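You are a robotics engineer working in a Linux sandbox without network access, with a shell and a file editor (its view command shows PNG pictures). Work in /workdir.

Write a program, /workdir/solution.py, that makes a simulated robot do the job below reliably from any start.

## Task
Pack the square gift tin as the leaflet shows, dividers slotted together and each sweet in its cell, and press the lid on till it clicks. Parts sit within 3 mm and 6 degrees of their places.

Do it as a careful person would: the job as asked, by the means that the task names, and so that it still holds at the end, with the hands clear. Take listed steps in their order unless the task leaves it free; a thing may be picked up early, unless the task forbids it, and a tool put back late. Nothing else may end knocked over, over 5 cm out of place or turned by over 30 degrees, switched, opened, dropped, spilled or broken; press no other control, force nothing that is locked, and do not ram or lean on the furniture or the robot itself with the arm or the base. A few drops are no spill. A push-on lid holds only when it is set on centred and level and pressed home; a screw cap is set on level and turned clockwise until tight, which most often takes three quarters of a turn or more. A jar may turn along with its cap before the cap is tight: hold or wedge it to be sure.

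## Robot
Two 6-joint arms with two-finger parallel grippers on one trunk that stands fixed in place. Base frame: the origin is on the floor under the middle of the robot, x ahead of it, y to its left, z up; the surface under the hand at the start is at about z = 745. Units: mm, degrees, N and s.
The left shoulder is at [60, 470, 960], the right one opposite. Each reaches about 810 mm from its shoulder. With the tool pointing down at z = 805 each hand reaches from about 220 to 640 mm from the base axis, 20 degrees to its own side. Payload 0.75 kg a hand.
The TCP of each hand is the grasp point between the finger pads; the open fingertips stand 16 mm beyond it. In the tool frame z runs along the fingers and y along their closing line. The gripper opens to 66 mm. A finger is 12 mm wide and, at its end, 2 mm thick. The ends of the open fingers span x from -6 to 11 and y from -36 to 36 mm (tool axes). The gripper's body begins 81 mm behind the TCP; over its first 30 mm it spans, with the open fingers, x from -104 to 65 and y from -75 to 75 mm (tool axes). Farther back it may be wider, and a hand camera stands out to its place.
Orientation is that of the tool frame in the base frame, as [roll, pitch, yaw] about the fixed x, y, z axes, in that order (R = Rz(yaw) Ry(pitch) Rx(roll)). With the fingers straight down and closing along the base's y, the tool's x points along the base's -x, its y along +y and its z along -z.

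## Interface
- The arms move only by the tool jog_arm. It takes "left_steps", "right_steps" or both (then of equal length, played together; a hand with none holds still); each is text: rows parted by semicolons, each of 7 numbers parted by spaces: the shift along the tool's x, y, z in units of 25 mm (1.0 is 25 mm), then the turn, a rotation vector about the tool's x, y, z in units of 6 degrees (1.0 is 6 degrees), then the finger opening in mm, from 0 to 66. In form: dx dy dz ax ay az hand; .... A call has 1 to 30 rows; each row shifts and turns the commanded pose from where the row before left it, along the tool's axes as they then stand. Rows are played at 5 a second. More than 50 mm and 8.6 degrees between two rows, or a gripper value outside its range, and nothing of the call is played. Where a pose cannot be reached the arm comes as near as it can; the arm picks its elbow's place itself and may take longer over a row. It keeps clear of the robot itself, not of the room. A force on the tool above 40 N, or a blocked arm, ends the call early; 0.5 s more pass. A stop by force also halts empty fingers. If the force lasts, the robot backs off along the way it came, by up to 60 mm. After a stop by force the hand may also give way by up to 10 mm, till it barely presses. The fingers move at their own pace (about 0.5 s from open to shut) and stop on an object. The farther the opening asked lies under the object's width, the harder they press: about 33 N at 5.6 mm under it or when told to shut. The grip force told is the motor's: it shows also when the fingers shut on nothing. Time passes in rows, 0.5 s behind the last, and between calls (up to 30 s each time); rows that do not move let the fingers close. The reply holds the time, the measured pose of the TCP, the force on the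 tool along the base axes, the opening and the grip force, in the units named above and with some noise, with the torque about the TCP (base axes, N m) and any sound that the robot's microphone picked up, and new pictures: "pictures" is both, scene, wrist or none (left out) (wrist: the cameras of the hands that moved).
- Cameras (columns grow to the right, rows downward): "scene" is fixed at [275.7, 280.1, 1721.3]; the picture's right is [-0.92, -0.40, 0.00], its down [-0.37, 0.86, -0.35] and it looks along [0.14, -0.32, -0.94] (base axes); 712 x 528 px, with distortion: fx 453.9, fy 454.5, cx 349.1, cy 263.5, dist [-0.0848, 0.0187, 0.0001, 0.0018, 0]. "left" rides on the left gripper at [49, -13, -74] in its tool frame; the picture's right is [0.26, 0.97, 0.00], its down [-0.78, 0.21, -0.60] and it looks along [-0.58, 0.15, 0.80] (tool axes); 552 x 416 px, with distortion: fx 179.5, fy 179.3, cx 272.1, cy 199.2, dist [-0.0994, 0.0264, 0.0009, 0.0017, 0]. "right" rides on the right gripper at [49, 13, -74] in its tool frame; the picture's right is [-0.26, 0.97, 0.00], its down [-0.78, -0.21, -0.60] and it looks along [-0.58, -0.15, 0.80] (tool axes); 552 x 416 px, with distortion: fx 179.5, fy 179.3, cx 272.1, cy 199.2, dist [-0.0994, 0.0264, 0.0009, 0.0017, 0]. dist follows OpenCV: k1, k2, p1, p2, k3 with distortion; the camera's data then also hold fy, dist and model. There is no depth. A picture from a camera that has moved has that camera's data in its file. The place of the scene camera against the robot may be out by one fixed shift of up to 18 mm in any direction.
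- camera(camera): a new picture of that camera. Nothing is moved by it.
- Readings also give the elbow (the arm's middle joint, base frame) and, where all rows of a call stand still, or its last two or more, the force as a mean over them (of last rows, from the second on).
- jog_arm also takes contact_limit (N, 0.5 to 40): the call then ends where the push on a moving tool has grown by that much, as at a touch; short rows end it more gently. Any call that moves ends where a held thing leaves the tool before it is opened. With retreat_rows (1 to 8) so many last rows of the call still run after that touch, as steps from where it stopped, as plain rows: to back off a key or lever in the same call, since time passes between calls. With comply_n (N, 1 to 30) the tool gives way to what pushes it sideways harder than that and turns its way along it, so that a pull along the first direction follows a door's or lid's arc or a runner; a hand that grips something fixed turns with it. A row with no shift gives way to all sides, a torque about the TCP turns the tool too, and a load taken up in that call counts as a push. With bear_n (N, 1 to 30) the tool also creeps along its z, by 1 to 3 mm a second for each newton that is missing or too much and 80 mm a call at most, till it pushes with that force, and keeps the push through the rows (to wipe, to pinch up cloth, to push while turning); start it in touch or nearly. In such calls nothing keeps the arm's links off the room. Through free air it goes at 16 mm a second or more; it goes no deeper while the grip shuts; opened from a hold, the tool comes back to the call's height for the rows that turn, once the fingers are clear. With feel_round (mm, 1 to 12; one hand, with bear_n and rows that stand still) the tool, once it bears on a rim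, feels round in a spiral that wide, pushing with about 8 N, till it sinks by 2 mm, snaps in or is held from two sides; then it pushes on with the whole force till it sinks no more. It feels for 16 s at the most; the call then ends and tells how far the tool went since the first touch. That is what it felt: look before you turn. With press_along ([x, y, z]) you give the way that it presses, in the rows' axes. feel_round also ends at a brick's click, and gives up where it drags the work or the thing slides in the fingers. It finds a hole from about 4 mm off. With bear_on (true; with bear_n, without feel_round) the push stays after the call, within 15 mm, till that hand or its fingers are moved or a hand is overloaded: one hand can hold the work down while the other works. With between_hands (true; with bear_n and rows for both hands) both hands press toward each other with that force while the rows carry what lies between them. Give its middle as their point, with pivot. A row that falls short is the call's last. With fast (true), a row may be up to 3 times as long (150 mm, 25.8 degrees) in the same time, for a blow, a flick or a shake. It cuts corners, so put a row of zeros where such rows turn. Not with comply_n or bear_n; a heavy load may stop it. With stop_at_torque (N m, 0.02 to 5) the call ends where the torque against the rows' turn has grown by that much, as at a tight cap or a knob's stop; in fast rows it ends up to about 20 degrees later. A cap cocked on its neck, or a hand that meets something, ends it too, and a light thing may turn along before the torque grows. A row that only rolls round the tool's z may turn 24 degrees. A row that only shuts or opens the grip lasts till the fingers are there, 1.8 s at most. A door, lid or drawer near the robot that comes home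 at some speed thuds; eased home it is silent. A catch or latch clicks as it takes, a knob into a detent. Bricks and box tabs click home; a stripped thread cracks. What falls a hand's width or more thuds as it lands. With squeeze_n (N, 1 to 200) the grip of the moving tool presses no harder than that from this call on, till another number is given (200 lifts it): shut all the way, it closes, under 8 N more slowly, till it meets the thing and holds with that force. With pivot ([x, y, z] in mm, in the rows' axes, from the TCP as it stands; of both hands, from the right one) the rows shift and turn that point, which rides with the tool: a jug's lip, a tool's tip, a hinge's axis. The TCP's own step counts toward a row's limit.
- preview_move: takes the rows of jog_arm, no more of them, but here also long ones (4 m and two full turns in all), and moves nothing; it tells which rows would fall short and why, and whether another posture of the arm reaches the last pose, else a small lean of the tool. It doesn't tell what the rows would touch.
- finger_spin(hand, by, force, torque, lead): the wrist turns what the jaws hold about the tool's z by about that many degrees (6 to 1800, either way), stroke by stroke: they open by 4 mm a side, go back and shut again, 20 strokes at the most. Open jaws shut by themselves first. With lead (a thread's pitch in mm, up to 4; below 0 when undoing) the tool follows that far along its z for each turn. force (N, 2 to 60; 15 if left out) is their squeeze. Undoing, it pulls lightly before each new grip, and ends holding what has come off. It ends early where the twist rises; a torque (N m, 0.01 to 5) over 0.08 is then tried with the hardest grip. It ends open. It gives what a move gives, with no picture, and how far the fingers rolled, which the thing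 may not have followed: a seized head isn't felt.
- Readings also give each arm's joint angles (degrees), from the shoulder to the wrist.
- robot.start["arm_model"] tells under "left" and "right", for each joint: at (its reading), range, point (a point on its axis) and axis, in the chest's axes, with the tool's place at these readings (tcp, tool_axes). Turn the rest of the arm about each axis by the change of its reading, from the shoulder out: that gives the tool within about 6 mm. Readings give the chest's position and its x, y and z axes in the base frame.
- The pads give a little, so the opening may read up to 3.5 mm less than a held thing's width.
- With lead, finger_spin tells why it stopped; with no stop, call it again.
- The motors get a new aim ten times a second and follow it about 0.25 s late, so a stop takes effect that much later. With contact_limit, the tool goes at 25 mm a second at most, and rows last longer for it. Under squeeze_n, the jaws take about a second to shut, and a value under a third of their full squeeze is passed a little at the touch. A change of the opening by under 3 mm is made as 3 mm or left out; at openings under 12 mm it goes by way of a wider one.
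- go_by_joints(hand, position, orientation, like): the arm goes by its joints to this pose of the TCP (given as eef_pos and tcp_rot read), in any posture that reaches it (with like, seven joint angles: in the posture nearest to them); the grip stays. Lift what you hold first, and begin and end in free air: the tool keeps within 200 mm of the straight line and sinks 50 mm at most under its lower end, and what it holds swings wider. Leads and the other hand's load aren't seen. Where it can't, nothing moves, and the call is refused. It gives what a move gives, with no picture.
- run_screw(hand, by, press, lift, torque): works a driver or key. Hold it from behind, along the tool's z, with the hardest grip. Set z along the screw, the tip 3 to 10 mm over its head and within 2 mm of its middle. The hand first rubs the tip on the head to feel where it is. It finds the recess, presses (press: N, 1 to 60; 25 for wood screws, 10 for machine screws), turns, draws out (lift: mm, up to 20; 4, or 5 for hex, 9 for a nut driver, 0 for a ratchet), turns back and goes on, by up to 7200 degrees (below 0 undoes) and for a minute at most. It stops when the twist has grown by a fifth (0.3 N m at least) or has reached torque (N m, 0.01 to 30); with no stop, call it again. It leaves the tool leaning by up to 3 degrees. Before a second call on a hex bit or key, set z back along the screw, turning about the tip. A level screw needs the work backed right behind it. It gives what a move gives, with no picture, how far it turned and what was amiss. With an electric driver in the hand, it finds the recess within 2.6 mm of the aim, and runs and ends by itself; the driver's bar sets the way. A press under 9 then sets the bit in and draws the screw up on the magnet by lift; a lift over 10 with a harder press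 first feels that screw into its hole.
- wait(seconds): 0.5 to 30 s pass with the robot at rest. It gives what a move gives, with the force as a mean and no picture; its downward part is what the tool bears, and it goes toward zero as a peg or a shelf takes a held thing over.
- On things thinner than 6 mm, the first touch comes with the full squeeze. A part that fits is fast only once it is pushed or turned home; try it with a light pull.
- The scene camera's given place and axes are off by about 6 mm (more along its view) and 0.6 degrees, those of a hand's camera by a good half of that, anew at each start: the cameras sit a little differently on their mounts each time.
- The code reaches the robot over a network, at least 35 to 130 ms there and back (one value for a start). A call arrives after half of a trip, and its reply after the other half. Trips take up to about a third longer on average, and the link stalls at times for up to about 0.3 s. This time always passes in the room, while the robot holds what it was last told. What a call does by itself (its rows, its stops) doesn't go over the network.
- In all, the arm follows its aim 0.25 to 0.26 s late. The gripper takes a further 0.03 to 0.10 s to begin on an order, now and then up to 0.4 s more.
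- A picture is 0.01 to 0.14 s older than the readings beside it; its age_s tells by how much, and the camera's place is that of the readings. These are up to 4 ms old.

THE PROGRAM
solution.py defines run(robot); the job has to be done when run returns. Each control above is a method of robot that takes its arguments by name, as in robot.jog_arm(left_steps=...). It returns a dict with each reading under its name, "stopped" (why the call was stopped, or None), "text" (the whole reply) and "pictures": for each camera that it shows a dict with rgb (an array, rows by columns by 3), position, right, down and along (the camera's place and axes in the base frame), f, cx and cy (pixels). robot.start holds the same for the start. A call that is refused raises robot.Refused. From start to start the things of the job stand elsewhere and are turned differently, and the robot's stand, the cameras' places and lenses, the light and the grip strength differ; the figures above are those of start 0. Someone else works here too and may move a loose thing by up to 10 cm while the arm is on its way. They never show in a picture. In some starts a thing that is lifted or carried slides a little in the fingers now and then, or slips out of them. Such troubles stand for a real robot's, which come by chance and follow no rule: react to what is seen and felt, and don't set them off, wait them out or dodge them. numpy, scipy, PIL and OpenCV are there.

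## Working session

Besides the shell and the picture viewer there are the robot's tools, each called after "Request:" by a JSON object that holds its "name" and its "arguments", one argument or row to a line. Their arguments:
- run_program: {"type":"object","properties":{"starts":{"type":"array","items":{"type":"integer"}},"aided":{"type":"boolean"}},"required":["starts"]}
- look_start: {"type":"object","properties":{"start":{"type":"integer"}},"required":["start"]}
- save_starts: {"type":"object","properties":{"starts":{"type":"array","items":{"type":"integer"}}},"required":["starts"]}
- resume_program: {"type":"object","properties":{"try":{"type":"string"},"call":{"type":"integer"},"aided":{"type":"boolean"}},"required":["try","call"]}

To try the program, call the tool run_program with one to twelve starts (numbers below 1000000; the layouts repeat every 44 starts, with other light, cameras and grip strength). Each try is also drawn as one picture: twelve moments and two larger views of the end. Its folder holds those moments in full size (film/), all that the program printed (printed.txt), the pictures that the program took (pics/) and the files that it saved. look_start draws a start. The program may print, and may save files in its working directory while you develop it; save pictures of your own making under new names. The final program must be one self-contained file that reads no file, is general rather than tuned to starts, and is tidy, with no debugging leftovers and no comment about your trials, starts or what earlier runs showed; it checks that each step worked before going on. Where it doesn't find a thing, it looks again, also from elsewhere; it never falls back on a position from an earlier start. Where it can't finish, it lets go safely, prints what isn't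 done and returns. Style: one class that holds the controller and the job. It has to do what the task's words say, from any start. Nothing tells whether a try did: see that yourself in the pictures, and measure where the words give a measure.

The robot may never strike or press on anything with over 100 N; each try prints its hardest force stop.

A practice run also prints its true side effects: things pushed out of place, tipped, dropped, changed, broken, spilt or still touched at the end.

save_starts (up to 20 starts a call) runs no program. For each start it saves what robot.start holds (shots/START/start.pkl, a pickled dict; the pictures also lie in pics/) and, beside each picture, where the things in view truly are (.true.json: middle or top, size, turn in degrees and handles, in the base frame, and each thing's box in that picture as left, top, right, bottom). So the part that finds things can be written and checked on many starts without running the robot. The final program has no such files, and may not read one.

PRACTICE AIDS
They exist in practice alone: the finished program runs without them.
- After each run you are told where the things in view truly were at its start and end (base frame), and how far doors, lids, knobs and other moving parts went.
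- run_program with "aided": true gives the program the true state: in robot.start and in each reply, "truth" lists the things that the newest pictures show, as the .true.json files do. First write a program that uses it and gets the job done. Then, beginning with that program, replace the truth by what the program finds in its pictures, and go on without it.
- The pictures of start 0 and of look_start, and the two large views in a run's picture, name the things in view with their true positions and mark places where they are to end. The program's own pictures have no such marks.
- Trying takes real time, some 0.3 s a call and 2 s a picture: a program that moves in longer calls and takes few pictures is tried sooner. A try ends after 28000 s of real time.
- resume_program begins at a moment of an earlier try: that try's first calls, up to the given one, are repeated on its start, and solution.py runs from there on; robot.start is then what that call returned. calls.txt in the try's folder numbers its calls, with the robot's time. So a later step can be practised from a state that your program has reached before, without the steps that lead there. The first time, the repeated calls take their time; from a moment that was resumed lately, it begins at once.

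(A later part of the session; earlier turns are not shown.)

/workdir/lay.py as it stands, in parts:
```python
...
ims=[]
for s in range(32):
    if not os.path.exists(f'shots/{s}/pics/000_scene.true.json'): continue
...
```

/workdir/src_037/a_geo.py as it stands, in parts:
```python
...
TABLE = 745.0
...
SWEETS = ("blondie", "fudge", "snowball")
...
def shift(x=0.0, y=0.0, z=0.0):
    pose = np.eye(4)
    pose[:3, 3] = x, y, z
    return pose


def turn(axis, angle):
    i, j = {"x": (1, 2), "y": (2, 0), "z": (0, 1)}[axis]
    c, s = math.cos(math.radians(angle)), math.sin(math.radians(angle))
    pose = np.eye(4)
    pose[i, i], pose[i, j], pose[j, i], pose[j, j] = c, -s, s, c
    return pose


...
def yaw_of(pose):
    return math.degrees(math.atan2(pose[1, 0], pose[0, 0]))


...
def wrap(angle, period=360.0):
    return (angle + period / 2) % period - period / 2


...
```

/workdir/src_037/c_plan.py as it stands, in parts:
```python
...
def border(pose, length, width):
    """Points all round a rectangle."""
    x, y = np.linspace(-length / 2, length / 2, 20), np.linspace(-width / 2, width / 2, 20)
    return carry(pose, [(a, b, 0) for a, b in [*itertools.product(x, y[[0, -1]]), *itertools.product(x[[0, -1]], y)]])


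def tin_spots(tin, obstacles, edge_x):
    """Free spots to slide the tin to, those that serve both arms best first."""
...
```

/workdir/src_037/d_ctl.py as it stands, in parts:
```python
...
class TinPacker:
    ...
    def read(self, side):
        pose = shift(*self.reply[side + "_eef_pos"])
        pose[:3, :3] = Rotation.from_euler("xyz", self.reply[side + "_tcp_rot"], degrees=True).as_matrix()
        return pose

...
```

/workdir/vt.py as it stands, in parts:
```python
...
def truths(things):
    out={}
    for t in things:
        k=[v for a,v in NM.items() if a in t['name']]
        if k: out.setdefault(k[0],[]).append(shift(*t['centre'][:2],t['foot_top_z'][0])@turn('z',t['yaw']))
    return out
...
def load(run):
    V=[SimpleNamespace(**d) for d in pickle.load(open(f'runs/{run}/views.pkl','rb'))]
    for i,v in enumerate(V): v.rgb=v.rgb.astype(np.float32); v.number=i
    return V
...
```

```bash
cd /workdir && cat src/d_ctl* src/z_dev*; cat vt.py
```

```text
# ----------------------------------------------------------------------------------- the job

# The leaflet's steps: what goes in, and its places in the tin.
LEAFLET = [("card", [shift(0, y, TIN_FLOOR) for y in (SLOT, -SLOT)]),
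           ("card", [shift(x, 0, TIN_FLOOR) @ turn("z", 90) for x in (SLOT, -SLOT)]),
           ("blondie", [shift(z=TIN_FLOOR)]),
           ("blondie", [shift(z=TIN_FLOOR + SIZE["blondie"][2])]),
           ("fudge", [shift(x, y, TIN_FLOOR) for x in (CELL, -CELL) for y in (CELL, -CELL)]),
           ("snowball", [shift(x, y, TIN_FLOOR) for x, y in ((CELL, 0), (0, CELL), (-CELL, 0), (0, -CELL))]),
           ("lid", [shift(z=LID_HOME)])]
STEPS = [(kind, place) for kind, places in LEAFLET for place in places]
LIMITS = 2.0, 2.2, 2.5              # how far off its place a thing may be at its first check, and at later ones

# Spots (x, y, distance) from which each hand looks over its half of the table.
SURVEY = {LEFT: [(400, 300, 330), (620, 300, 380), (300, 340, 330), (420, 170, 280), (420, 440, 280), (290, 220, 280),
                 (290, 440, 280), (520, 380, 300), (620, 120, 340), (700, 450, 340)],
          RIGHT: [(470, -250, 360), (340, -260, 300), (400, -130, 280), (540, -170, 280), (560, -340, 280),
                  (430, -380, 280), (300, -380, 280), (290, -130, 280), (640, -200, 280)]}


def loose_thing(kind, pose, merit=1.0, notched=0.0):
    """A thing that is still to be moved: how well it was seen and, of a divider, how clearly its slots face up."""
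    return SimpleNamespace(kind=kind, pose=pose, merit=merit, notched=notched, inspected=False)


class TinPacker:
    """Drives both arms, keeps track of the things on the table and does the job."""

    def __init__(self, robot):
        self.robot, self.reply = robot, robot.start
        self.arms = {}
        for side in (LEFT, RIGHT):
            read, camera = self.read(side), make_view(robot.camera(camera=side)["pictures"][side])
            mount = inverse(read) @ camera.pose
            self.arms[side] = SimpleNamespace(aim=read, goal=read, lost_aim=True, opening=min(self.gap(side), 66),
                                              trim=np.zeros(6), offset=np.zeros(6), camera=camera,
                                              given_mount=mount, mount=mount, load=None, hold=None, source=None)
        self.sightings, self.stay, self.model = [], 0, None
        self.tin, self.tin_lost, self.spot = None, True, None
        self.tray, self.vacant, self.edge = None, None, 240.0
        self.loose, self.packed, self.way = [], [], None
        self.heard = ""

    # ------------------------------------------------------------------------------ the arms

    def read(self, side):
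        pose = shift(*self.reply[side + "_eef_pos"])
        pose[:3, :3] = Rotation.from_euler("xyz", self.reply[side + "_tcp_rot"], degrees=True).as_matrix()
        return pose

    def gap(self, side):
        return float(self.reply[side + "_finger_gap"])

    def joints(self, side):
        return joints_for(side, self.read(side)) + self.arms[side].offset

    def tool(self, side):
        """Where the tool truly is, as far as the calibration knows."""
        return tool_pose(side, self.joints(side))

    def command(self, side, q, lead=0.0):
        """The pose to ask for so that the arm comes to rest at the true joint angles q."""
        arm = self.arms[side]
        return tool_pose(side, q - arm.offset - sag(q) + arm.trim + lead)

    def jump(self, side, pose):
        """Goes to a pose in free air by an absolute order, after which the arm's aim is known."""
        arm = self.arms[side]
        aim = self.command(side, joints_for(side, pose))
        angles = Rotation.from_matrix(aim[:3, :3]).as_euler("xyz", degrees=True)
        self.reply = self.robot.go_by_joints(hand=side, position=aim[:3, 3].tolist(), orientation=angles.tolist())
        arm.aim, arm.goal, arm.lost_aim = aim, pose, False

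    def play(self, side, aims, **options):
        """Plays commanded poses as rows; raises if the robot ends the call early."""
        arm = self.arms[side]
        for first in range(0, len(aims), 30):
            rows = []
            for aim in aims[first:first + 30]:
                step = untwist(inverse(arm.aim) @ aim) / (25, 25, 25, 6, 6, 6)
                rows.append(" ".join(f"{value:.5f}" for value in (*step, arm.opening)))
                arm.aim = aim
            self.reply = self.robot.jog_arm(**{side + "_steps": "; ".join(rows)}, **options)
            self.heard += str(self.reply.get("heard", ""))
            reason = self.reply["stopped"] or next((key for key in self.reply if "out of reach" in key), None)
            if reason:
                arm.aim, arm.goal, arm.lost_aim = self.command(side, self.joints(side)), self.tool(side), True
                raise RuntimeError(f"the {side} arm's move ended early ({reason})")

    def move(self, side, pose, step=20.0, straight=True, learn=0.12):
        """Moves the fingertips along a line (or by the joints, at an even height), leading the friction."""
        arm = self.arms[side]
        start, end = self.joints(side), joints_for(side, pose)
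        if end[2] < 12:
            raise RuntimeError(f"the {side} arm does not reach that far")
        first, last = carry(self.tool(side), TIP), carry(pose, TIP)
        for count in itertools.count(1):
            path = [tool_pose(side, q) for q in np.linspace(start, end, count + 1)]
            path = [shift(*(tip - carry(way, TIP)) * (straight, straight, 1)) @ way
                    for way, tip in zip(path, np.linspace(first, last, count + 1))]
            steps = np.array([untwist(inverse(a) @ b) for a, b in zip(path, path[1:])]).reshape(-1, 2, 3)
            if np.all(np.linalg.norm(steps, axis=2) < (step, min(6.0, step / 3))) or count > 150:
                break
        path = [joints_for(side, way) for way in path]
        aims, lead = [], np.zeros(6)
        for before, q in zip(path, path[1:]):
            lead = np.clip(lead + 8 * (q - before), -friction(q), friction(q))
            aims.append(self.command(side, q, lead))
        slack = np.linalg.norm(untwist(inverse(arm.aim) @ aims[0]).reshape(2, 3), axis=1)
        parts = math.ceil(max(slack / (48, 8.4)))
        aims = [blend(arm.aim, aims[0], k / parts) for k in range(1, parts)] + aims
        self.play(side, aims + [aims[-1]] * 2 + [self.command(side, end)])
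        arm.goal = pose
        arm.trim = np.clip(arm.trim + learn * np.clip(end - self.joints(side), -1, 1), -2, 2)

    def miss(self, side):
        """How far the fingertips are from their goal, along the base axes."""
        return carry(self.tool(side), TIP) - carry(self.arms[side].goal, TIP)

    def settle(self, side, pose, within=1.0, step=20.0):
        """Moves to a pose and corrects until the fingertips are there."""
        for attempt in range(8):
            self.move(side, pose, step, learn=0.3 if attempt else 0.12)
            if np.linalg.norm(self.miss(side) * (1, 1, 0.5)) < within + 0.06 * attempt:
                return

    def travel(self, side, pose):
        """Goes to a pose over everything on the table."""
        here = self.tool(side)
        rise, drop = (CLEAR - carry(end, TIP)[2] for end in (here, pose))
        if rise > 5:
            self.move(side, within_reach(side, shift(z=rise) @ here))
        if self.arms[side].lost_aim:
            self.jump(side, self.tool(side))
        self.move(side, within_reach(side, shift(z=drop) @ pose) if drop > 5 else pose, 36, straight=False)
        if drop > 5:
            self.move(side, pose)

    def set_fingers(self, side, opening):
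        """Opens or shuts the fingers, no harder than what they hold can bear."""
        arm = self.arms[side]
        if opening != arm.opening:
            arm.opening = float(np.clip(opening, 0, 66))
            squeeze = HOLDS[arm.load].squeeze if arm.load else 200
            self.play(side, [arm.aim] * (3 if squeeze == 200 else 7), squeeze_n=squeeze)

    def look(self, camera):
        """A new picture, placed by the calibration and with the hands marked as things in the way."""
        view = make_view(self.robot.camera(camera=camera)["pictures"][camera])
        if camera in self.arms:
            view.side, view.joints, view.tool = camera, joints_for(camera, self.read(camera)), self.tool(camera)
            view.pose = view.tool @ self.arms[camera].mount
        view.hands = [solid for side in self.arms for solid in gripper(self.tool(side), self.gap(side))]
        return view


# ---- dev harness
import pickle, time, traceback, os
np.set_printoptions(suppress=True, linewidth=200, precision=2)
LOG = open("log.txt", "w")
def log(*a):
    print(*a, file=LOG, flush=True)
class Spy:
    def __init__(s, r): s.r = r; s.start = r.start; s.Refused = r.Refused; s.n = 0; s.truth = r.start.get("truth")
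    def __getattr__(s, name):
        def f(**k):
            s.n += 1
            r = getattr(s.r, name)(**k)
            if r.get("truth"): s.truth = r["truth"]
            extra = {a: b for a, b in r.items() if a not in s.start and a != "truth" and name != "camera" and "mean" not in a and "allow a turn" not in a}
            if extra or r.get("stopped"): log("   #%d" % s.n, name, str(extra)[:300], r.get("stopped") or "")
            return r
        return f
class Dev(TinPacker):
    views = []
    def look(s, camera):
        v = super().look(camera)
        d = dict(vars(v)); d["rgb"] = v.rgb.astype(np.uint8); d["truth"] = s.robot.truth; d["call"] = s.robot.n
        d["tag"] = "/".join(f.name for f in traceback.extract_stack()[-4:-1]); d["gap"] = s.gap(camera) if v.side else 0; d["fits"] = v.fits = []
        v.number = len(s.views); s.views.append(d); return v
    plays = []
    def play(s, side, aims, **k):
        q0 = joints_for(side, s.read(side)); a0 = joints_for(side, s.arms[side].aim); t0 = s.reply["time"]
        super().play(side, aims, **k)
        s.plays.append(dict(n=s.robot.n, side=side, q0=q0, a0=a0, aims=np.array([joints_for(side, a) for a in aims]), q1=joints_for(side, s.read(side)), load=s.arms[side].load, F=s.reply[side + "_wrist_force"], T=s.reply[side + "_wrist_torque"], dt=s.reply["time"] - t0))
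    def move(s, side, pose, *a, **k):
        super().move(side, pose, *a, **k)
        log("      #%d move" % s.robot.n, side[0], carry(pose, TIP).round(1), "miss", s.miss(side).round(1), "trim", s.arms[side].trim, "F", s.reply[side + "_wrist_force"], "gap", s.gap(side))
    def set_fingers(s, side, *a, **k):
        super().set_fingers(side, *a, **k); log("      #%d fingers" % s.robot.n, side[0], a, k, s.gap(side), s.reply[side + "_grip_force"])
    def learn(s, view, seen, stay):
        super().learn(view, seen, stay); a = s.arms[view.side]
        log("   learn", view.side, "stay", stay, "out", len(s.sightings) - len(s.model.used), a.offset, untwist(inverse(a.given_mount) @ a.mount))
    def sight_tin(s, *a):
        r = super().sight_tin(*a); log("  calibrated", a, "guides %.1f" % r, s.tin[:3, 3], "%.1f" % yaw_of(s.tin)); return r
    def take_stock(s, *a):
        super().take_stock(*a); log("  stock", [(t.kind, t.pose[:2, 3].round().tolist(), round(yaw_of(t.pose)), round(float(t.merit), 2)) for t in s.loose if t.kind in a[1]])
    def draw_tin(s):
        t = s.tin; super().draw_tin()
        if t is not s.tin: log("  drew tin", t[:2, 3], "%.1f" % yaw_of(t), "->", s.tin[:2, 3], "%.1f" % yaw_of(s.tin), "edge", s.edge)
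    def snap(s, tag):
        n = s.robot.n + getattr(s, "base", 0); log("SNAP", n, tag, "t %.0f" % s.reply["time"])
        pickle.dump({k: v for k, v in vars(s).items() if k not in ("robot", "reply")}, open("snap%d.pkl" % n, "wb"))
    def restore(s, run, n):
        vars(s).update(pickle.load(open("/workdir/runs/%s/snap%d.pkl" % (run, n), "rb"))); s.base = n
    def pack(s, kind, place):
        s.snap((kind, place[:3, 3])); super().pack(kind, place)
    def recover(s, trouble):
        log("TROUBLE", trouble); print("#%d" % s.robot.n, end=" "); super().recover(trouble)
    def follow(s, side, *a):
        p = super().follow(side, *a); r = inverse(s.tin) @ p
        log("   follow", s.arms[side].load, "in tin", r[:3, 3], Rotation.from_matrix(r[:3, :3]).as_euler("xyz", degrees=True), "tip", carry(inverse(s.arms[side].hold), TIP)); return p
    def offset(s, kind, place, pose):
        r = super().offset(kind, place, pose); log("  OFFSET", kind, place[:3, 3], r); return r
    def pick(s, r, thing):
        kind, pose = thing.kind, thing.pose
        log("  PICK", r.side, kind, pose[:2, 3].round(), getattr(r, "stop", pose)[:2, 3].round(), "cost %.1f lean %.0f roll %.0f %.0f" % (r.cost, -np.degrees(np.arcsin(r.grip[2, 0])), np.degrees(np.arcsin(r.take[2, 1])), np.degrees(np.arcsin(r.put[2, 1]))), "yaw %.0f turn %.0f" % (yaw_of(pose @ r.take), yaw_of(r.put @ inverse(r.take))), "notch %.2f" % thing.notched)
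        super().pick(r, thing)
_fit = fit
def fit(kind, guess, views, *a, **k):
    r = _fit(kind, guess, views, *a, **k)
    log("    fit", kind, [v.number for v in views], "at", r.pose[:3, 3].round(1), "%.1f" % yaw_of(r.pose), "d", untwist(inverse(guess) @ r.pose).round(1), "n %d %.2f" % (r.count, r.share))
    for v in views: v.fits.append((kind, inverse(v.pose) @ r.pose, inverse(v.pose) @ guess))
    return r
def run(robot):
    t = time.time(); job = Dev(Spy(robot))
    try: main(job)
    except Exception: traceback.print_exc(); log(traceback.format_exc())
    finally:
        pickle.dump(job.views, open("views.pkl", "wb")); pickle.dump(job.plays, open("plays.pkl", "wb"))
        print("calls", job.robot.n, "sim %.0f real %.0f" % (job.reply["time"], time.time() - t))
def main(job): job.run()
from dv import *
import json,time
exec(open('src/a_geo.py').read()+open('src/b_vis.py').read())
NM={'gift':'tin','lid':'lid','divider':'card','fudge':'fudge','snow':'snowball','blond':'blondie'}
def truths(things):
    out={}
    for t in things:
        k=[v for a,v in NM.items() if a in t['name']]
        if k: out.setdefault(k[0],[]).append(shift(*t['centre'][:2],t['foot_top_z'][0])@turn('z',t['yaw']))
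    return out
def truth(s): return truths(json.load(open(f'shots/{s}/pics/000_scene.true.json'))['things'])
def calviews(s,tags):
    CAL=pickle.load(open('cal5.pkl','rb')); out=[]
    for e in pics(f'runs/006_start{s}'):
        if e['tag'] in tags:
            h=e['cam']; v=make_view(e['pic']); c=CAL[s,h]; M=np.eye(4); M[:3,3],M[:3,:3]=c['m']; sg=-1 if h=='left' else 1
            q=joints_for(h,v.pose@inverse(M))+c['x'][:6]*[sg,1,1,sg,1,sg]; M[:3,3],M[:3,:3]=c['true']; v.tool=tool_pose(h,q); v.raw=v.pose; v.pose=v.tool@M
            v.gap=e['read'][h+'_finger_gap']; v.hands=gripper(v.tool,v.gap); v.side=h; out.append(v)
    return out
def draw(v,items,sc=2,mask=False,solids=()):
    im=cv2.resize(v.rgb[:,:,::-1].astype(np.uint8),None,fx=sc,fy=sc,interpolation=cv2.INTER_CUBIC)
    if mask:
        h,w=v.rgb.shape[:2]; g=np.stack(np.meshgrid(np.arange(w),np.arange(h)),-1).reshape(-1,1,2).astype(float)
        K=np.array([[v.focal[0],0,v.centre[0]],[0,v.focal[1],v.centre[1]],[0,0,1]]); u=cv2.undistortPoints(g,K,np.array(v.dist))[:,0]
        m=blocked(v.pose[:3,3],carry(v.pose,np.c_[u,np.ones(len(u))]*300),v.hands).reshape(h,w).astype(np.uint8)
        cv2.drawContours(im,cv2.findContours(cv2.resize(m,None,fx=sc,fy=sc),cv2.RETR_LIST,cv2.CHAIN_APPROX_NONE)[0],-1,(0,255,0),1)
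    for it in items:
        k,p=it[:2]; col=it[2] if len(it)>2 else (255,255,0)
        for e in EDGES[k](carry(inverse(p),v.pose[:3,3])):
            X=carry(p,e[1]); X=X[~blocked(v.pose[:3,3],X,[*v.hands,*solids] if k!='finger' else [])]
            for u in project(v,X):
                if abs(u).max()<2000: cv2.circle(im,tuple(np.round(((u+.5)*sc-.5)*16).astype(int).tolist()),14,col,-1,cv2.LINE_AA,4)
    return im
def around(v,im,P,sc,r=60):
    u=((project(v,np.array(P)))*sc).astype(int); r=int(r*sc); im=np.pad(im,((r,r),(r,r),(0,0))); u=np.clip(u,0,np.array(im.shape[1::-1])-2*r)
    return im[u[1]:u[1]+2*r,u[0]:u[0]+2*r]

def rect(v,pose,xr,yr,res=4,grid=10):
    xs=np.arange(xr[0],xr[1],1/res);ys=np.arange(yr[1],yr[0],-1/res)
    G=np.stack(np.meshgrid(xs,ys,[0]),-1)[:,:,0]
    im=cv2.remap(v.rgb,project(v,carry(pose,G)).astype(np.float32),None,cv2.INTER_CUBIC).clip(0,255).astype(np.uint8)[:,:,::-1].copy()
    if grid:
        for x in range(-300,300,grid):
            for y in range(-300,300,grid):
                cv2.circle(im,(int(round((x-xr[0])*res)),int(round((yr[1]-y)*res))),2 if x==0 or y==0 else 1,(255,255,0),-1)
    return im

def load(run):
    V=[SimpleNamespace(**d) for d in pickle.load(open(f'runs/{run}/views.pkl','rb'))]
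    for i,v in enumerate(V): v.rgb=v.rgb.astype(np.float32); v.number=i
    return V
def bgr(v,sc=1): return cv2.resize(v.rgb[:,:,::-1].astype(np.uint8),None,fx=sc,fy=sc,interpolation=cv2.INTER_AREA if sc<1 else cv2.INTER_CUBIC)
def label(im,t): im=im.copy(); cv2.putText(im,str(t),(4,16),0,.5,(0,0,0),3); cv2.putText(im,str(t),(4,16),0,.5,(255,255,0),1); return im
S8=[1, 6, 11, 15, 18, 19, 20, 26, 2, 13, 27, 30]
def shown(v,sc=1,mask=False,guess=False,kinds=None):
    it=[(k,v.pose@g,(255,0,255)) for k,p,g in v.fits if guess and (not kinds or k in kinds)]+[(k,v.pose@p) for k,p,g in v.fits if not kinds or k in kinds]
    return label(draw(v,it,sc,mask),'%d #%d %s'%(v.number,v.call,v.tag))
```

```bash
cd /workdir && sed -i 's/range(32)/range(44)/' lay.py && python lay.py && python -c "
import json
for t in json.load(open('shots/32/pics/000_scene.true.json'))['things']: print(t)
"; grep -n "tin_spots" *.py exp/*.py | grep -v final_ | grep -v solution.py; grep -n "def table_edge" -A32 src/b_vis.py; grep -n "RACK" src/*.py
```

```text
{'name': 'square gift tin', 'centre': [545.0, -46.0, 772.0], 'size': [186.0, 186.0, 54.0], 'yaw': 175.0, 'tilt': 0, 'foot_top_z': [745.0, 799.0], 'box': [339, 139, 463, 261]}
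{'name': 'card divider', 'centre': [280.0, 141.0, 767.0], 'size': [179.0, 2.0, 28.0], 'yaw': -94.0, 'tilt': 0, 'foot_top_z': [753.0, 781.0], 'box': [230, 192, 270, 248]}
{'name': 'card divider', 'centre': [320.0, 138.0, 767.0], 'size': [179.0, 2.0, 28.0], 'yaw': -94.0, 'tilt': 0, 'foot_top_z': [753.0, 781.0], 'box': [245, 182, 285, 238]}
{'name': 'card divider', 'centre': [360.0, 135.0, 767.0], 'size': [179.0, 2.0, 28.0], 'yaw': -94.0, 'tilt': 180, 'foot_top_z': [753.0, 781.0], 'box': [257, 166, 302, 227]}
{'name': 'card divider', 'centre': [400.0, 132.0, 767.0], 'size': [179.0, 2.0, 28.0], 'yaw': -94.0, 'tilt': 180, 'foot_top_z': [753.0, 781.0], 'box': [267, 148, 317, 217]}
{'name': 'pecan fudge square', 'centre': [351.0, -253.0, 762.0], 'size': [29.0, 29.0, 26.0], 'yaw': -102.0, 'tilt': 0, 'foot_top_z': [749.0, 775.0], 'box': [385, 326, 405, 346]}
{'name': 'pecan fudge square', 'centre': [406.0, -350.0, 762.0], 'size': [29.0, 29.0, 26.0], 'yaw': -95.0, 'tilt': 0, 'foot_top_z': [749.0, 775.0], 'box': [438, 345, 460, 366]}
{'name': 'pecan fudge square', 'centre': [478.0, -264.0, 762.0], 'size': [29.0, 29.0, 26.0], 'yaw': -88.0, 'tilt': 0, 'foot_top_z': [749.0, 775.0], 'box': [436, 289, 457, 310]}
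{'name': 'pecan fudge square', 'centre': [467.0, -384.0, 762.0], 'size': [29.0, 29.0, 26.0], 'yaw': -102.0, 'tilt': 0, 'foot_top_z': [749.0, 775.0], 'box': [473, 338, 495, 359]}
{'name': 'snowball cookie', 'centre': [345.0, -313.0, 765.0], 'size': [34.0, 34.0, 32.0], 'yaw': -95.0, 'tilt': 0, 'foot_top_z': [749.0, 781.0], 'box': [405, 352, 423, 370]}
{'name': 'snowball cookie', 'centre': [412.0, -287.0, 765.0], 'size': [34.0, 34.0, 32.0], 'yaw': -88.0, 'tilt': 0, 'foot_top_z': [749.0, 781.0], 'box': [421, 320, 438, 337]}
{'name': 'snowball cookie', 'centre': [473.0, -324.0, 765.0], 'size': [34.0, 34.0, 32.0], 'yaw': -102.0, 'tilt': 0, 'foot_top_z': [749.0, 781.0], 'box': [456, 315, 474, 332]}
{'name': 'snowball cookie', 'centre': [534.0, -362.0, 765.0], 'size': [34.0, 34.0, 32.0], 'yaw': -95.0, 'tilt': 0, 'foot_top_z': [749.0, 781.0], 'box': [492, 308, 509, 326]}
{'name': 'blondie square', 'centre': [340.0, -372.0, 758.0], 'size': [32.0, 32.0, 18.0], 'yaw': -88.0, 'tilt': 0, 'foot_top_z': [749.0, 767.0], 'box': [420, 375, 444, 399]}
{'name': 'blondie square', 'centre': [539.0, -298.0, 758.0], 'size': [32.0, 32.0, 18.0], 'yaw': -102.0, 'tilt': 0, 'foot_top_z': [749.0, 767.0], 'box': [468, 282, 491, 303]}
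{'name': 'square tin lid', 'centre': [543.0, 292.0, 767.0], 'size': [193.0, 193.0, 44.0], 'yaw': 93.0, 'tilt': 0, 'foot_top_z': [745.0, 789.0], 'box': [246, 49, 356, 153]}
t10.py:20:    spot=next(tin_spots(tin,pts,edge)); o='%d (%d,%d)->(%d,%d,%d)'%(s,*tin[:2,3],*spot[:2,3],wrap(yaw_of(spot),180))
t12.py:9:    tin=next(tin_spots(tin,pts,edge)); o='%d (%d,%d,%d)'%(s,*tin[:2,3],wrap(yaw_of(tin),180)); alike=[]
402:def table_edge(view, known):
403-    """The x of the table's front edge, which is known to lie before that x."""
404-    xs = np.arange(known + 12, 130, -2.0)
405-    plane = np.stack(np.meshgrid(xs, np.arange(-160, 161, 8.0), [TABLE], indexing="ij"), -1)[:, :, 0]
406-    pixels = project(view, plane)
407-    seen = in_picture(view, pixels) & ~blocked(view.pose[:3, 3], plane.reshape(-1, 3), view.hands).reshape(len(xs), -1)
408-    blue = np.log(sample(view.rgb, pixels)[..., 2] + 20)
409-    for row in range(6, len(xs)):
410-        both = seen[row] & seen[row - 6]
411-        if both.sum() < 8 or np.mean(blue[row - 6, both] - blue[row, both] > 0.25) > 0.7:
412-            return xs[row]
413-    return known
src/a_geo.py:185:RACK = box((-67, -30, -8), (67, 30, 7))
src/e_see.py:110:            solids.append(placed(RACK, pose))
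```

View /workdir/v/a.png

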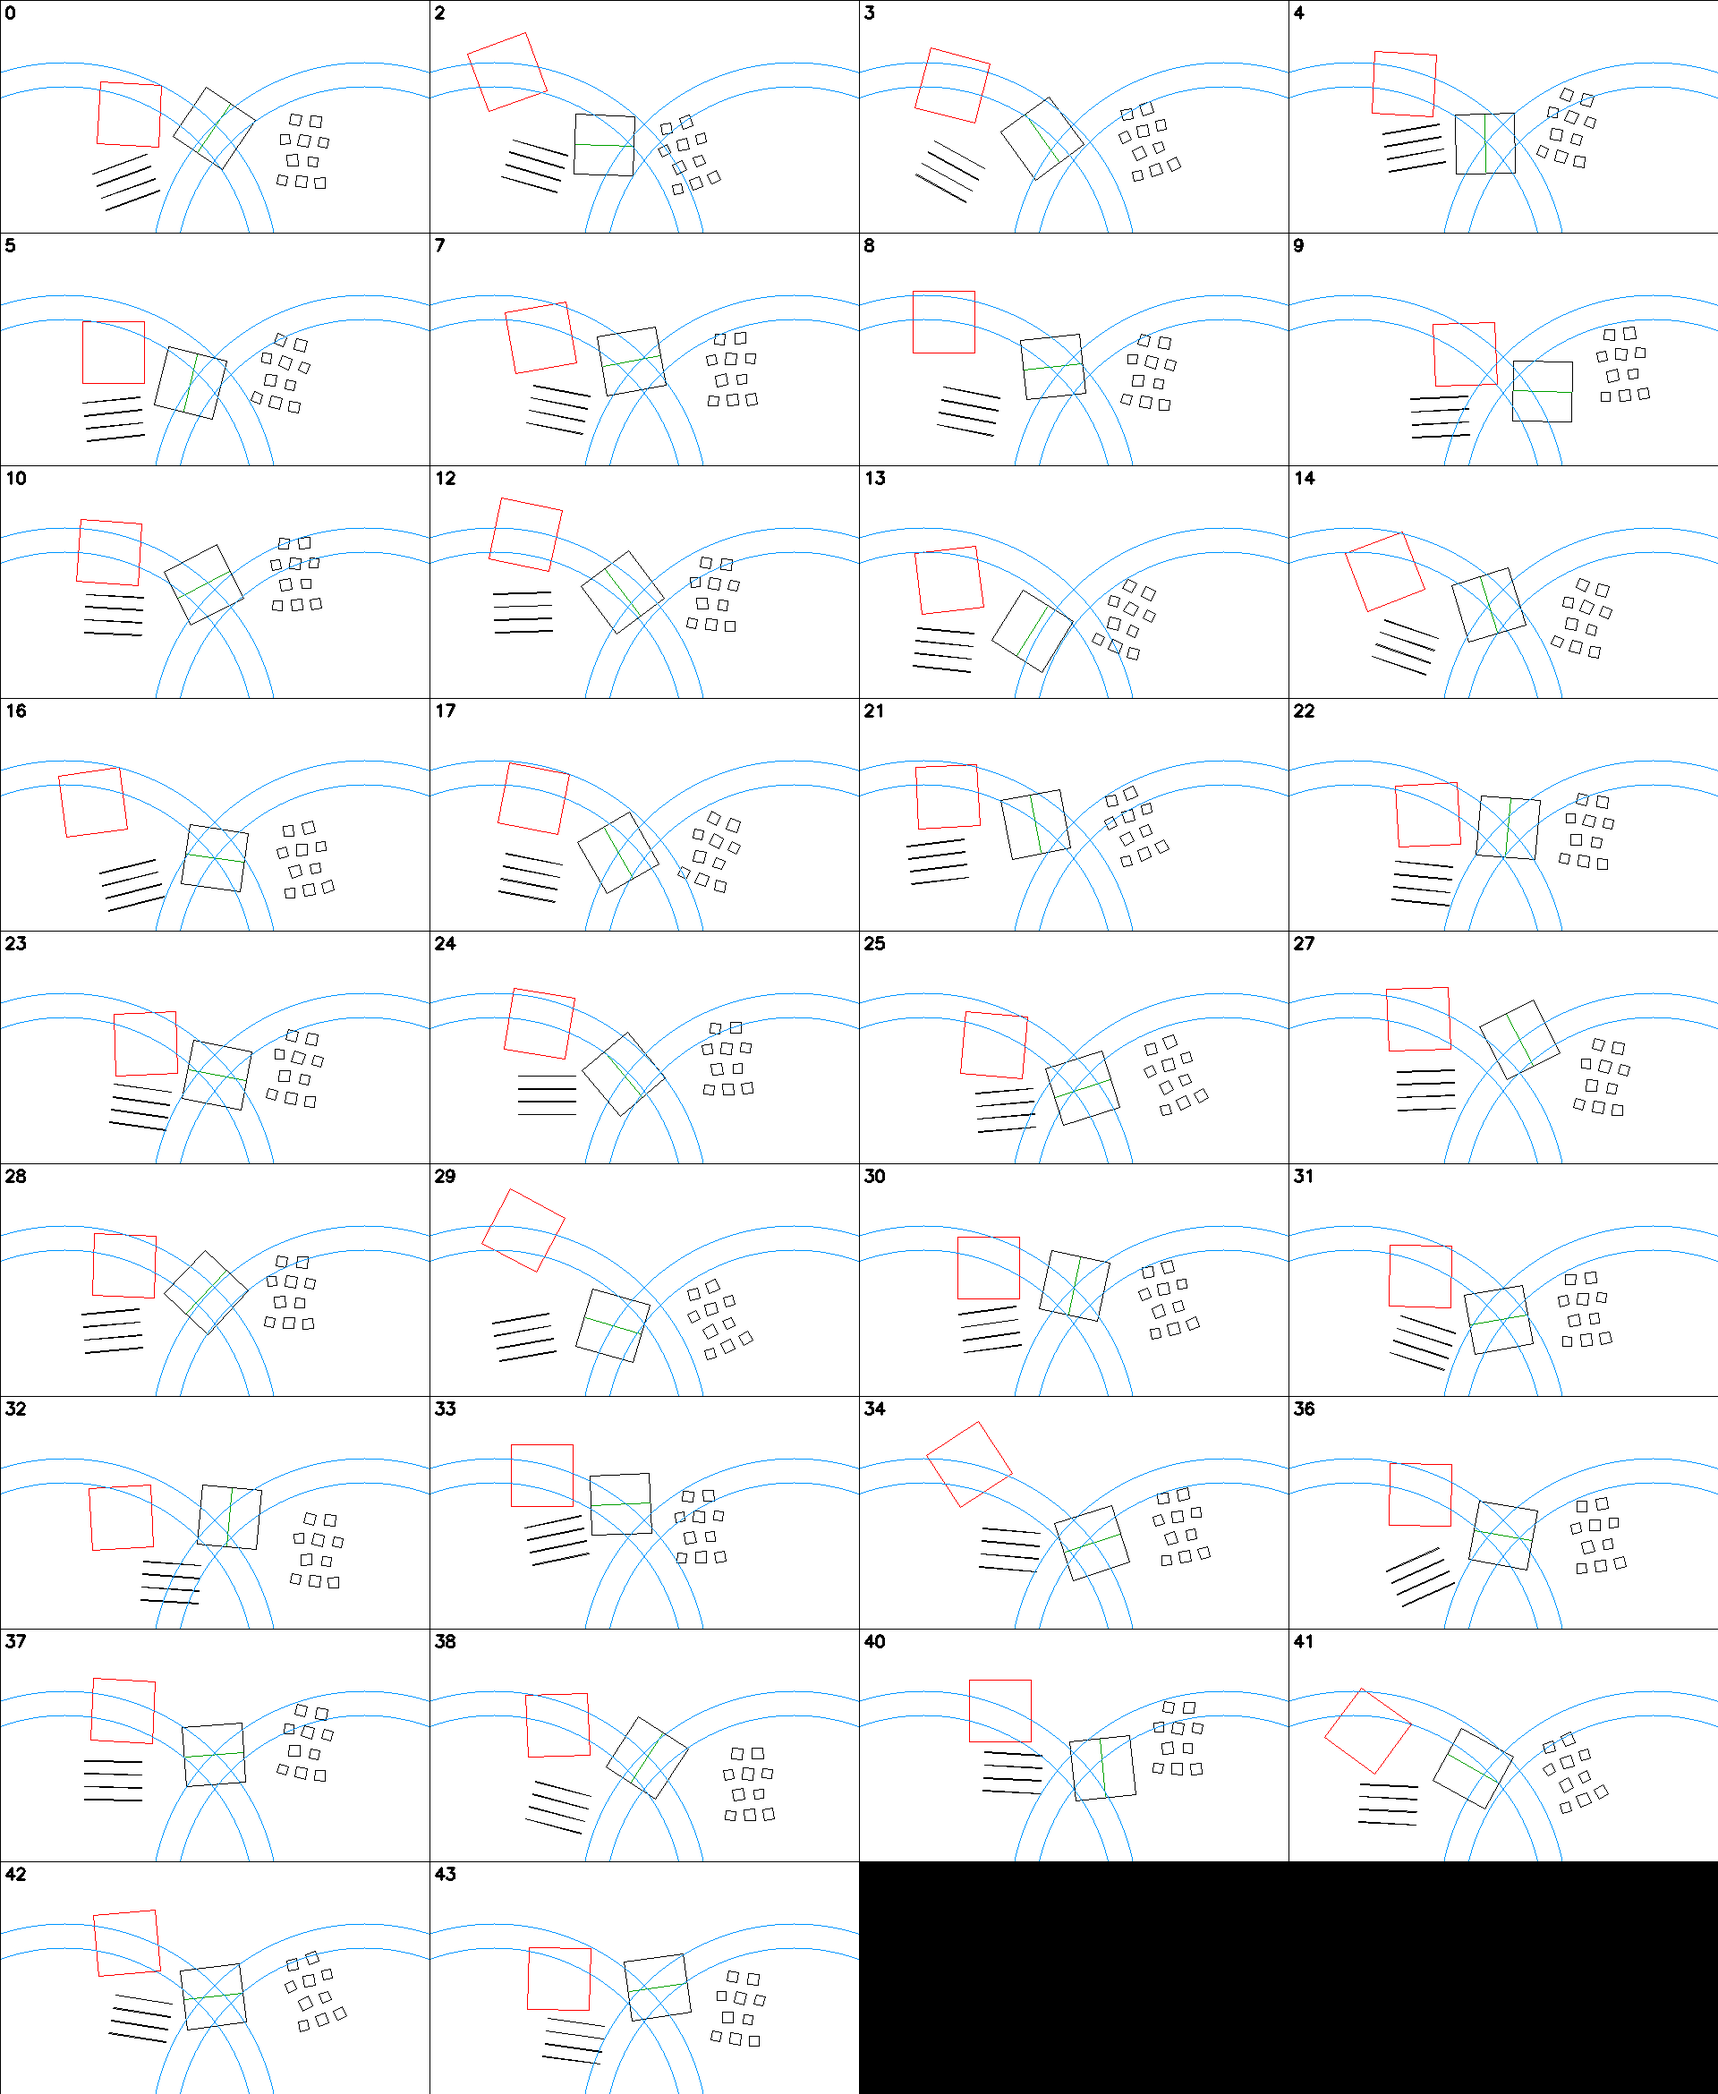

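```bash
cd /workdir && cat t10.py; grep -h "drew tin" runs/03[015]_*/log.txt | head -60; grep -l "tin is not where" runs/0*/printed.txt; python -c "
import cv2
a=cv2.imread('runs/037_start32/film/'+sorted(__import__('os').listdir('runs/037_start32/film'))[4]); print(a.shape, sorted(__import__('os').listdir('runs/037_start32/film')))
"
```

```text
from vt import *
exec(open('src/c_plan.py').read()); exec(open('src/d_ctl.py').read().split('class ')[0])
def d(w,kind=None,tin=None,place=None):
    if not w: return '--'
    s='%s%d'%('' if w.side==(LEFT if kind in('card','lid') else RIGHT) else w.side[0].upper(),round(np.degrees(np.arcsin(-w.grip[2,0]))))
    if kind in('fudge','blondie','snowball'):
        s+='/%.0f'%finger_room(place@w.put@w.grip,HOLDS[kind].width+LET_GO,place)
        if kind=='fudge' and abs(wrap(yaw_of(w.take)-yaw_of(w.put),180))>1: s+='x'
    if w.cost>25: s+='!'
    return s
for s in map(int,sys.argv[1:]):
    if s in (1,6,11,15,18,19,20,26): continue
    T=truth(s)
    if len(T.get('card',[]))<3 or 'tin' not in T or 'lid' not in T: continue
    tin=T['tin'][0]; pts=[border(T['lid'][0],194,194)]+[border(c,182,24) for c in T['card']]
    sw=[p[:2,3] for k in('fudge','blondie','snowball') for p in T.get(k,[])]
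    if len(sw)<6: continue
    m,sz,a=cv2.minAreaRect(np.float32(sw)); pts.append(border(shift(*m,TABLE)@turn('z',a),sz[0]+82,sz[1]+82)); pts=np.concatenate(pts)
    edge=np.r_[pts,border(tin,186,186)][:,0].min()-5
    spot=next(tin_spots(tin,pts,edge)); o='%d (%d,%d)->(%d,%d,%d)'%(s,*tin[:2,3],*spot[:2,3],wrap(yaw_of(spot),180))
    def best(kind,p,t): return min([w for w in (plan(h,kind,p,t,spot) for h in (LEFT,RIGHT) if np.linalg.norm((p[:3,3]-shoulder(h))[:2])<760) if w],key=lambda w:w.cost,default=None)
    for kind,places in LEAFLET+[('lid',[shift(z=40)])]:
        o+=' '+kind[0]+':'
        for place in sorted(places,key=lambda place:-np.linalg.norm((spot@place)[:3,3]-shoulder(RIGHT))):
            if not T.get(kind): continue
            T[kind].sort(key=lambda p:-p[0,3] if kind=='card' else np.linalg.norm(p[:3,3]-shoulder(RIGHT))); p=T[kind].pop()
            o+=d(best(kind,p,spot@place),kind,spot,place)+' '
    print(o,flush=True)
  drew tin [515.58  -2.61] 145.4 -> [345.58 -12.61] 180.0 edge 248.7208103136157
  drew tin [532.86 -22.37] 94.2 -> [342.86 -12.37] 90.0 edge 243.96858347108838
  drew tin [523.06 118.04] 85.7 -> [333.06  98.04] 90.0 edge 235.27926389361244
  drew tin [491.76 103.88] 36.7 -> [341.76 -16.12] -0.0 edge 243.54546884269274
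  drew tin [476.58  53.88] 0.6 -> [426.58  33.88] -0.0 edge 343.84798799243936
  drew tin [453.36  73.17] 166.0 -> [343.36  23.17] 180.0 edge 239.28721569120813
  drew tin [453.31  83.52] 25.0 -> [383.31   3.52] -0.0 edge 287.7540313683073
  drew tin [524.6   37.62] 99.3 -> [344.6  -12.38] 90.0 edge 244.42366408542074
  drew tin [505.55  71.15] 96.5 -> [345.55   1.15] 90.0 edge 243.66314424095327
  drew tin [ 421.41 -125.46] 88.2 -> [311.41 -85.46] 90.0 edge 236.07320425967941
  drew tin [ 298.05 -133.91] 67.0 -> [311.41 -85.46] 90.0 edge 236.07320425967941
  drew tin [545.28  39.74] 117.9 -> [415.28  19.74] 90.0 edge 335.3569772597022
  drew tin [551.23   0.07] 110.9 -> [381.23   0.07] 90.0 edge 289.43961474592373
  drew tin [521.14  69.42] 36.6 -> [411.14   9.42] -0.0 edge 336.79009680931637
  drew tin [402.89 129.53] 148.0 -> [332.89  89.53] -180.0 edge 240.0694084969648
  drew tin [490.31  39.28] 16.8 -> [320.31 -10.72] -0.0 edge 193.4308890650437
  drew tin [423.87  41.35] 170.5 -> [343.87 -18.65] -180.0 edge 245.80841266999352
  drew tin [420.08   1.89] 82.4 -> [340.08 -18.11] 90.0 edge 240.2112829371517
  drew tin [434.97  79.05] 30.1 -> [334.97  39.05] -0.0 edge 237.70972546775738
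  drew tin [322.01  62.6 ] 1.3 -> [334.97  39.05] -0.0 edge 237.70972546775738
  drew tin [566.77  18.74] 5.7 -> [386.77  -1.26] -0.0 edge 290.60954954900944
  drew tin [412.28 158.15] 64.1 -> [332.28  48.15] 90.0 edge 238.1829608182897
  drew tin [408.63  34.22] 173.1 -> [338.63 -15.78] -180.0 edge 242.00033679066246
  drew tin [526.89 119.34] 10.4 -> [386.89  19.34] 2.1 edge 288.74800228934055
  drew tin [523.33 -17.22] 175.2 -> [343.33 -17.22] 180.0 edge 247.28009814883194
  drew tin [472.15  -7.16] 79.0 -> [342.15 -17.16] 90.0 edge 242.99776329398816
  drew tin [351.82 -44.74] 95.3 -> [342.15 -17.16] 90.0 edge 242.99776329398816
  drew tin [411.3   97.37] 74.2 -> [341.3   -2.63] 90.0 edge 236.68563129779136
  drew tin [540.48  -6.89] 167.3 -> [390.48   3.11] -180.0 edge 292.17434619325604
  drew tin [436.56  16.4 ] 100.9 -> [346.56 -13.6 ] 90.0 edge 243.88763920104185
  drew tin [472.07  67.89] 40.7 -> [382.07  -2.11] 0.0 edge 288.0436764132765
  drew tin [439.69 -25.71] 108.0 -> [349.69 -15.71] 90.0 edge 250.09336392688567
  drew tin [398.2  -57.51] 94.4 -> [358.2  -17.51] 90.0 edge 256.81167580403104
  drew tin [346.71 -90.36] 89.5 -> [358.2  -17.51] 90.0 edge 256.81167580403104
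  drew tin [581.67 -52.78] 26.8 -> [381.67  -2.78] 0.0 edge 290.7883763210771
  drew tin [511.93  25.46] 137.6 -> [381.93  -4.54] 180.0 edge 281.5837651204586
  drew tin [411.72  97.91] 74.2 -> [341.72  -2.09] 90.0 edge 238.47011392156287
  drew tin [540.82  -6.36] 167.3 -> [390.82   3.64] -180.0 edge 292.3248492339434
  drew tin [394.48  45.01] 101.3 -> [344.48 -14.99] 90.0 edge 243.2532296915715
  drew tin [514.51  -1.5 ] 145.4 -> [344.51 -11.5 ] 180.0 edge 248.10453533843176
runs/017_start0/printed.txt
runs/021_start19/printed.txt
runs/021_start3/printed.txt
runs/021_start8/printed.txt
runs/022_start12/printed.txt
runs/022_start19/printed.txt
runs/022_start22/printed.txt
runs/022_start3/printed.txt
runs/023_start22/printed.txt
runs/023_start23/printed.txt
runs/024_start48/printed.txt
runs/024_start55/printed.txt
runs/027_start15/printed.txt
runs/027_start50/printed.txt
runs/027_start55/printed.txt
runs/027_start59/printed.txt
runs/027_start6/printed.txt
runs/028_start102/printed.txt
runs/028_start97/printed.txt
runs/030_start141/printed.txt
runs/035_start163/printed.txt
runs/037_start32/printed.txt
runs/037_start40/printed.txt
(400, 640, 3) ['00_0s.png', '01_38s.png', '02_99s.png', '03_153s.png', '04_223s.png', '05_359s.png', '06_505s.png', '07_775s.png', '08_904s.png', '09_1060s.png', '10_1306s.png', '11_1499s.png']
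```

```bash
cd /workdir && cat > lays.py <<'EOF'
from vt import *
import os
exec(open('src/c_plan.py').read()); exec(open('src/d_ctl.py').read().split('class ')[0])
def layout(s):
    th={}
    for c in('scene','left','right'):
        f=f'shots/{s}/pics/000_{c}.true.json'
        if os.path.exists(f):
            for t in json.load(open(f))['things']:
                if 'size' in t and 'yaw' in t: th[tuple(t['centre'])]=t
    return truths(th.values())
LAY={s:layout(s) for s in range(44)}; LAY={s:T for s,T in LAY.items() if T}
def tray_of(T):
    sw=[p[:2,3] for k in('fudge','blondie') for p in T[k]]
    m,sz,a=cv2.minAreaRect(np.float32(sw)); return border(shift(*m,TABLE)@turn('z',a),sz[0]+82,sz[1]+82)
def obst(T): return np.concatenate([border(T['lid'][0],194,194)]+[border(c,182,24) for c in T['card']]+[tray_of(T)])
EOF
cat > /tmp/a.py <<'EOF'
from lays import *
np.set_printoptions(suppress=True,precision=0,linewidth=200)
for s,T in LAY.items():
    cards=np.concatenate([border(c,182,24) for c in T['card']]); tray=tray_of(T)
    rack=np.mean([c[:2,3] for c in T['card']],0); tr=np.mean([p[:2,3] for k in SWEETS for p in T[k]],0)
    print(s,'gap %.0f'%distance.cdist(cards[:,:2],tray[:,:2]).min(),'ygap %.0f'%(cards[:,1].min()-tray[:,1].max()),'card end %.0f tray %.0f'%(cards[:,1].min(),tray[:,1].max()),'rack',rack,'%.0f'%wrap(yaw_of(T['card'][0])-90,180),'tray',tr,'tin',T['tin'][0][:2,3],'lid',T['lid'][0][:2,3])
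T=LAY[32]
for tin in (T['tin'][0], shift(512,27,TABLE)@turn('z',180), shift(520,30,TABLE)@turn('z',185)):
    sp=next(tin_spots(tin,obst(T),235)); print(tin[:2,3],sp[:2,3],yaw_of(sp))
EOF
PYTHONPATH=.:$PYTHONPATH python /tmp/a.py
```

```text
0 gap 333 ygap 333 card end 166 tray -166 rack [353. 277.] 20 tray [ 445. -277.] tin [523.   1.] lid [565. 267.]
2 gap 243 ygap 226 card end 234 tray 8 rack [404. 342.] -16 tray [ 435. -133.] tin [470. 125.] lid [698. 428.]
3 gap 397 ygap 360 card end 272 tray -88 rack [388. 386.] -29 tray [ 477. -229.] tin [491.  98.] lid [656. 379.]
4 gap 249 ygap 249 card end 176 tray -73 rack [461. 278.] 10 tray [ 520. -204.] tin [474.  56.] lid [661. 310.]
5 gap 309 ygap 300 card end 217 tray -82 rack [340. 316.] 6 tray [ 480. -212.] tin [454.  76.] lid [550. 316.]
7 gap 341 ygap 333 card end 166 tray -167 rack [370. 270.] -11 tray [ 489. -273.] tin [522.  40.] lid [595. 323.]
8 gap 348 ygap 345 card end 226 tray -118 rack [365. 329.] -11 tray [ 481. -238.] tin [504.  65.] lid [645. 407.]
9 gap 388 ygap 363 card end 102 tray -260 rack [347. 197.] 3 tray [ 504. -373.] tin [ 427. -123.] lid [543. 119.]
10 gap 375 ygap 367 card end 220 tray -146 rack [456. 316.] -3 tray [ 577. -253.] tin [550.  34.] lid [651. 330.]
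12 gap 390 ygap 390 card end 286 tray -105 rack [463. 380.] 2 tray [ 514. -216.] tin [526.  68.] lid [707. 372.]
13 gap 334 ygap 330 card end 308 tray -22 rack [346. 407.] -6 tray [ 440. -165.] tin [405. 129.] lid [564. 390.]
14 gap 320 ygap 316 card end 197 tray -119 rack [354. 306.] -19 tray [ 442. -252.] tin [487.  45.] lid [592. 370.]
16 gap 346 ygap 308 card end 153 tray -156 rack [338. 259.] 14 tray [ 411. -280.] tin [422.  -1.] lid [597. 381.]
17 gap 330 ygap 325 card end 252 tray -72 rack [360. 356.] -11 tray [ 440. -213.] tin [439.  81.] lid [609. 346.]
21 gap 401 ygap 365 card end 326 tray -39 rack [412. 426.] 7 tray [ 519. -187.] tin [529. 118.] lid [615. 394.]
22 gap 302 ygap 301 card end 155 tray -146 rack [344. 253.] -6 tray [ 501. -264.] tin [518. -16.] lid [558. 235.]
23 gap 270 ygap 265 card end 133 tray -132 rack [371. 233.] -8 tray [ 488. -255.] tin [472.  -8.] lid [570. 216.]
24 gap 372 ygap 366 card end 213 tray -153 rack [409. 304.] 0 tray [ 517. -260.] tin [474.  64.] lid [632. 328.]
25 gap 316 ygap 279 card end 116 tray -163 rack [362. 213.] 5 tray [ 469. -310.] tin [431. -28.] lid [565. 249.]
27 gap 340 ygap 340 card end 148 tray -192 rack [425. 241.] 2 tray [ 460. -312.] tin [582. -52.] lid [647. 265.]
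28 gap 355 ygap 352 card end 223 tray -129 rack [399. 320.] 5 tray [ 513. -237.] tin [520.  26.] lid [603. 283.]
29 gap 379 ygap 348 card end 273 tray -75 rack [380. 376.] 10 tray [ 433. -226.] tin [416.  98.] lid [713. 378.]
30 gap 357 ygap 317 card end 161 tray -156 rack [403. 261.] 8 tray [ 493. -291.] tin [540.  -2.] lid [596. 265.]
31 gap 298 ygap 282 card end 144 tray -138 rack [361. 252.] -18 tray [ 460. -252.] tin [435.  14.] lid [571. 259.]
32 gap 254 ygap 248 card end 40 tray -208 rack [340. 136.] -4 tray [ 434. -321.] tin [545. -46.] lid [543. 292.]
33 gap 246 ygap 236 card end 169 tray -66 rack [472. 273.] 12 tray [ 508. -174.] tin [585.  73.] lid [675. 318.]
34 gap 326 ygap 308 card end 103 tray -204 rack [442. 200.] -5 tray [ 509. -332.] tin [464. -58.] lid [710. 326.]
36 gap 355 ygap 318 card end 146 tray -172 rack [357. 259.] 24 tray [ 481. -293.] tin [488.   0.] lid [614. 260.]
37 gap 392 ygap 391 card end 226 tray -165 rack [448. 318.] -1 tray [ 562. -286.] tin [529.   2.] lid [667. 287.]
38 gap 388 ygap 382 card end 162 tray -220 rack [364. 268.] -15 tray [ 431. -326.] tin [520.  -9.] lid [621. 270.]
40 gap 321 ygap 319 card end 96 tray -222 rack [472. 191.] -3 tray [ 575. -326.] tin [488. -91.] lid [667. 230.]
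41 gap 352 ygap 330 card end 265 tray -65 rack [374. 360.] -3 tray [ 471. -216.] tin [486.  94.] lid [604. 423.]
42 gap 321 ygap 296 card end 130 tray -165 rack [432. 232.] -9 tray [ 513. -307.] tin [501.   4.] lid [668. 274.]
43 gap 308 ygap 300 card end 120 tray -180 rack [361. 220.] -8 tray [ 457. -297.] tin [530. -42.] lid [555. 266.]
[545. -46.] [515.  24.] 177.5
[512.  27.] [512.  37.] 180.0
[520.  30.] [520.  50.] -180.0
```

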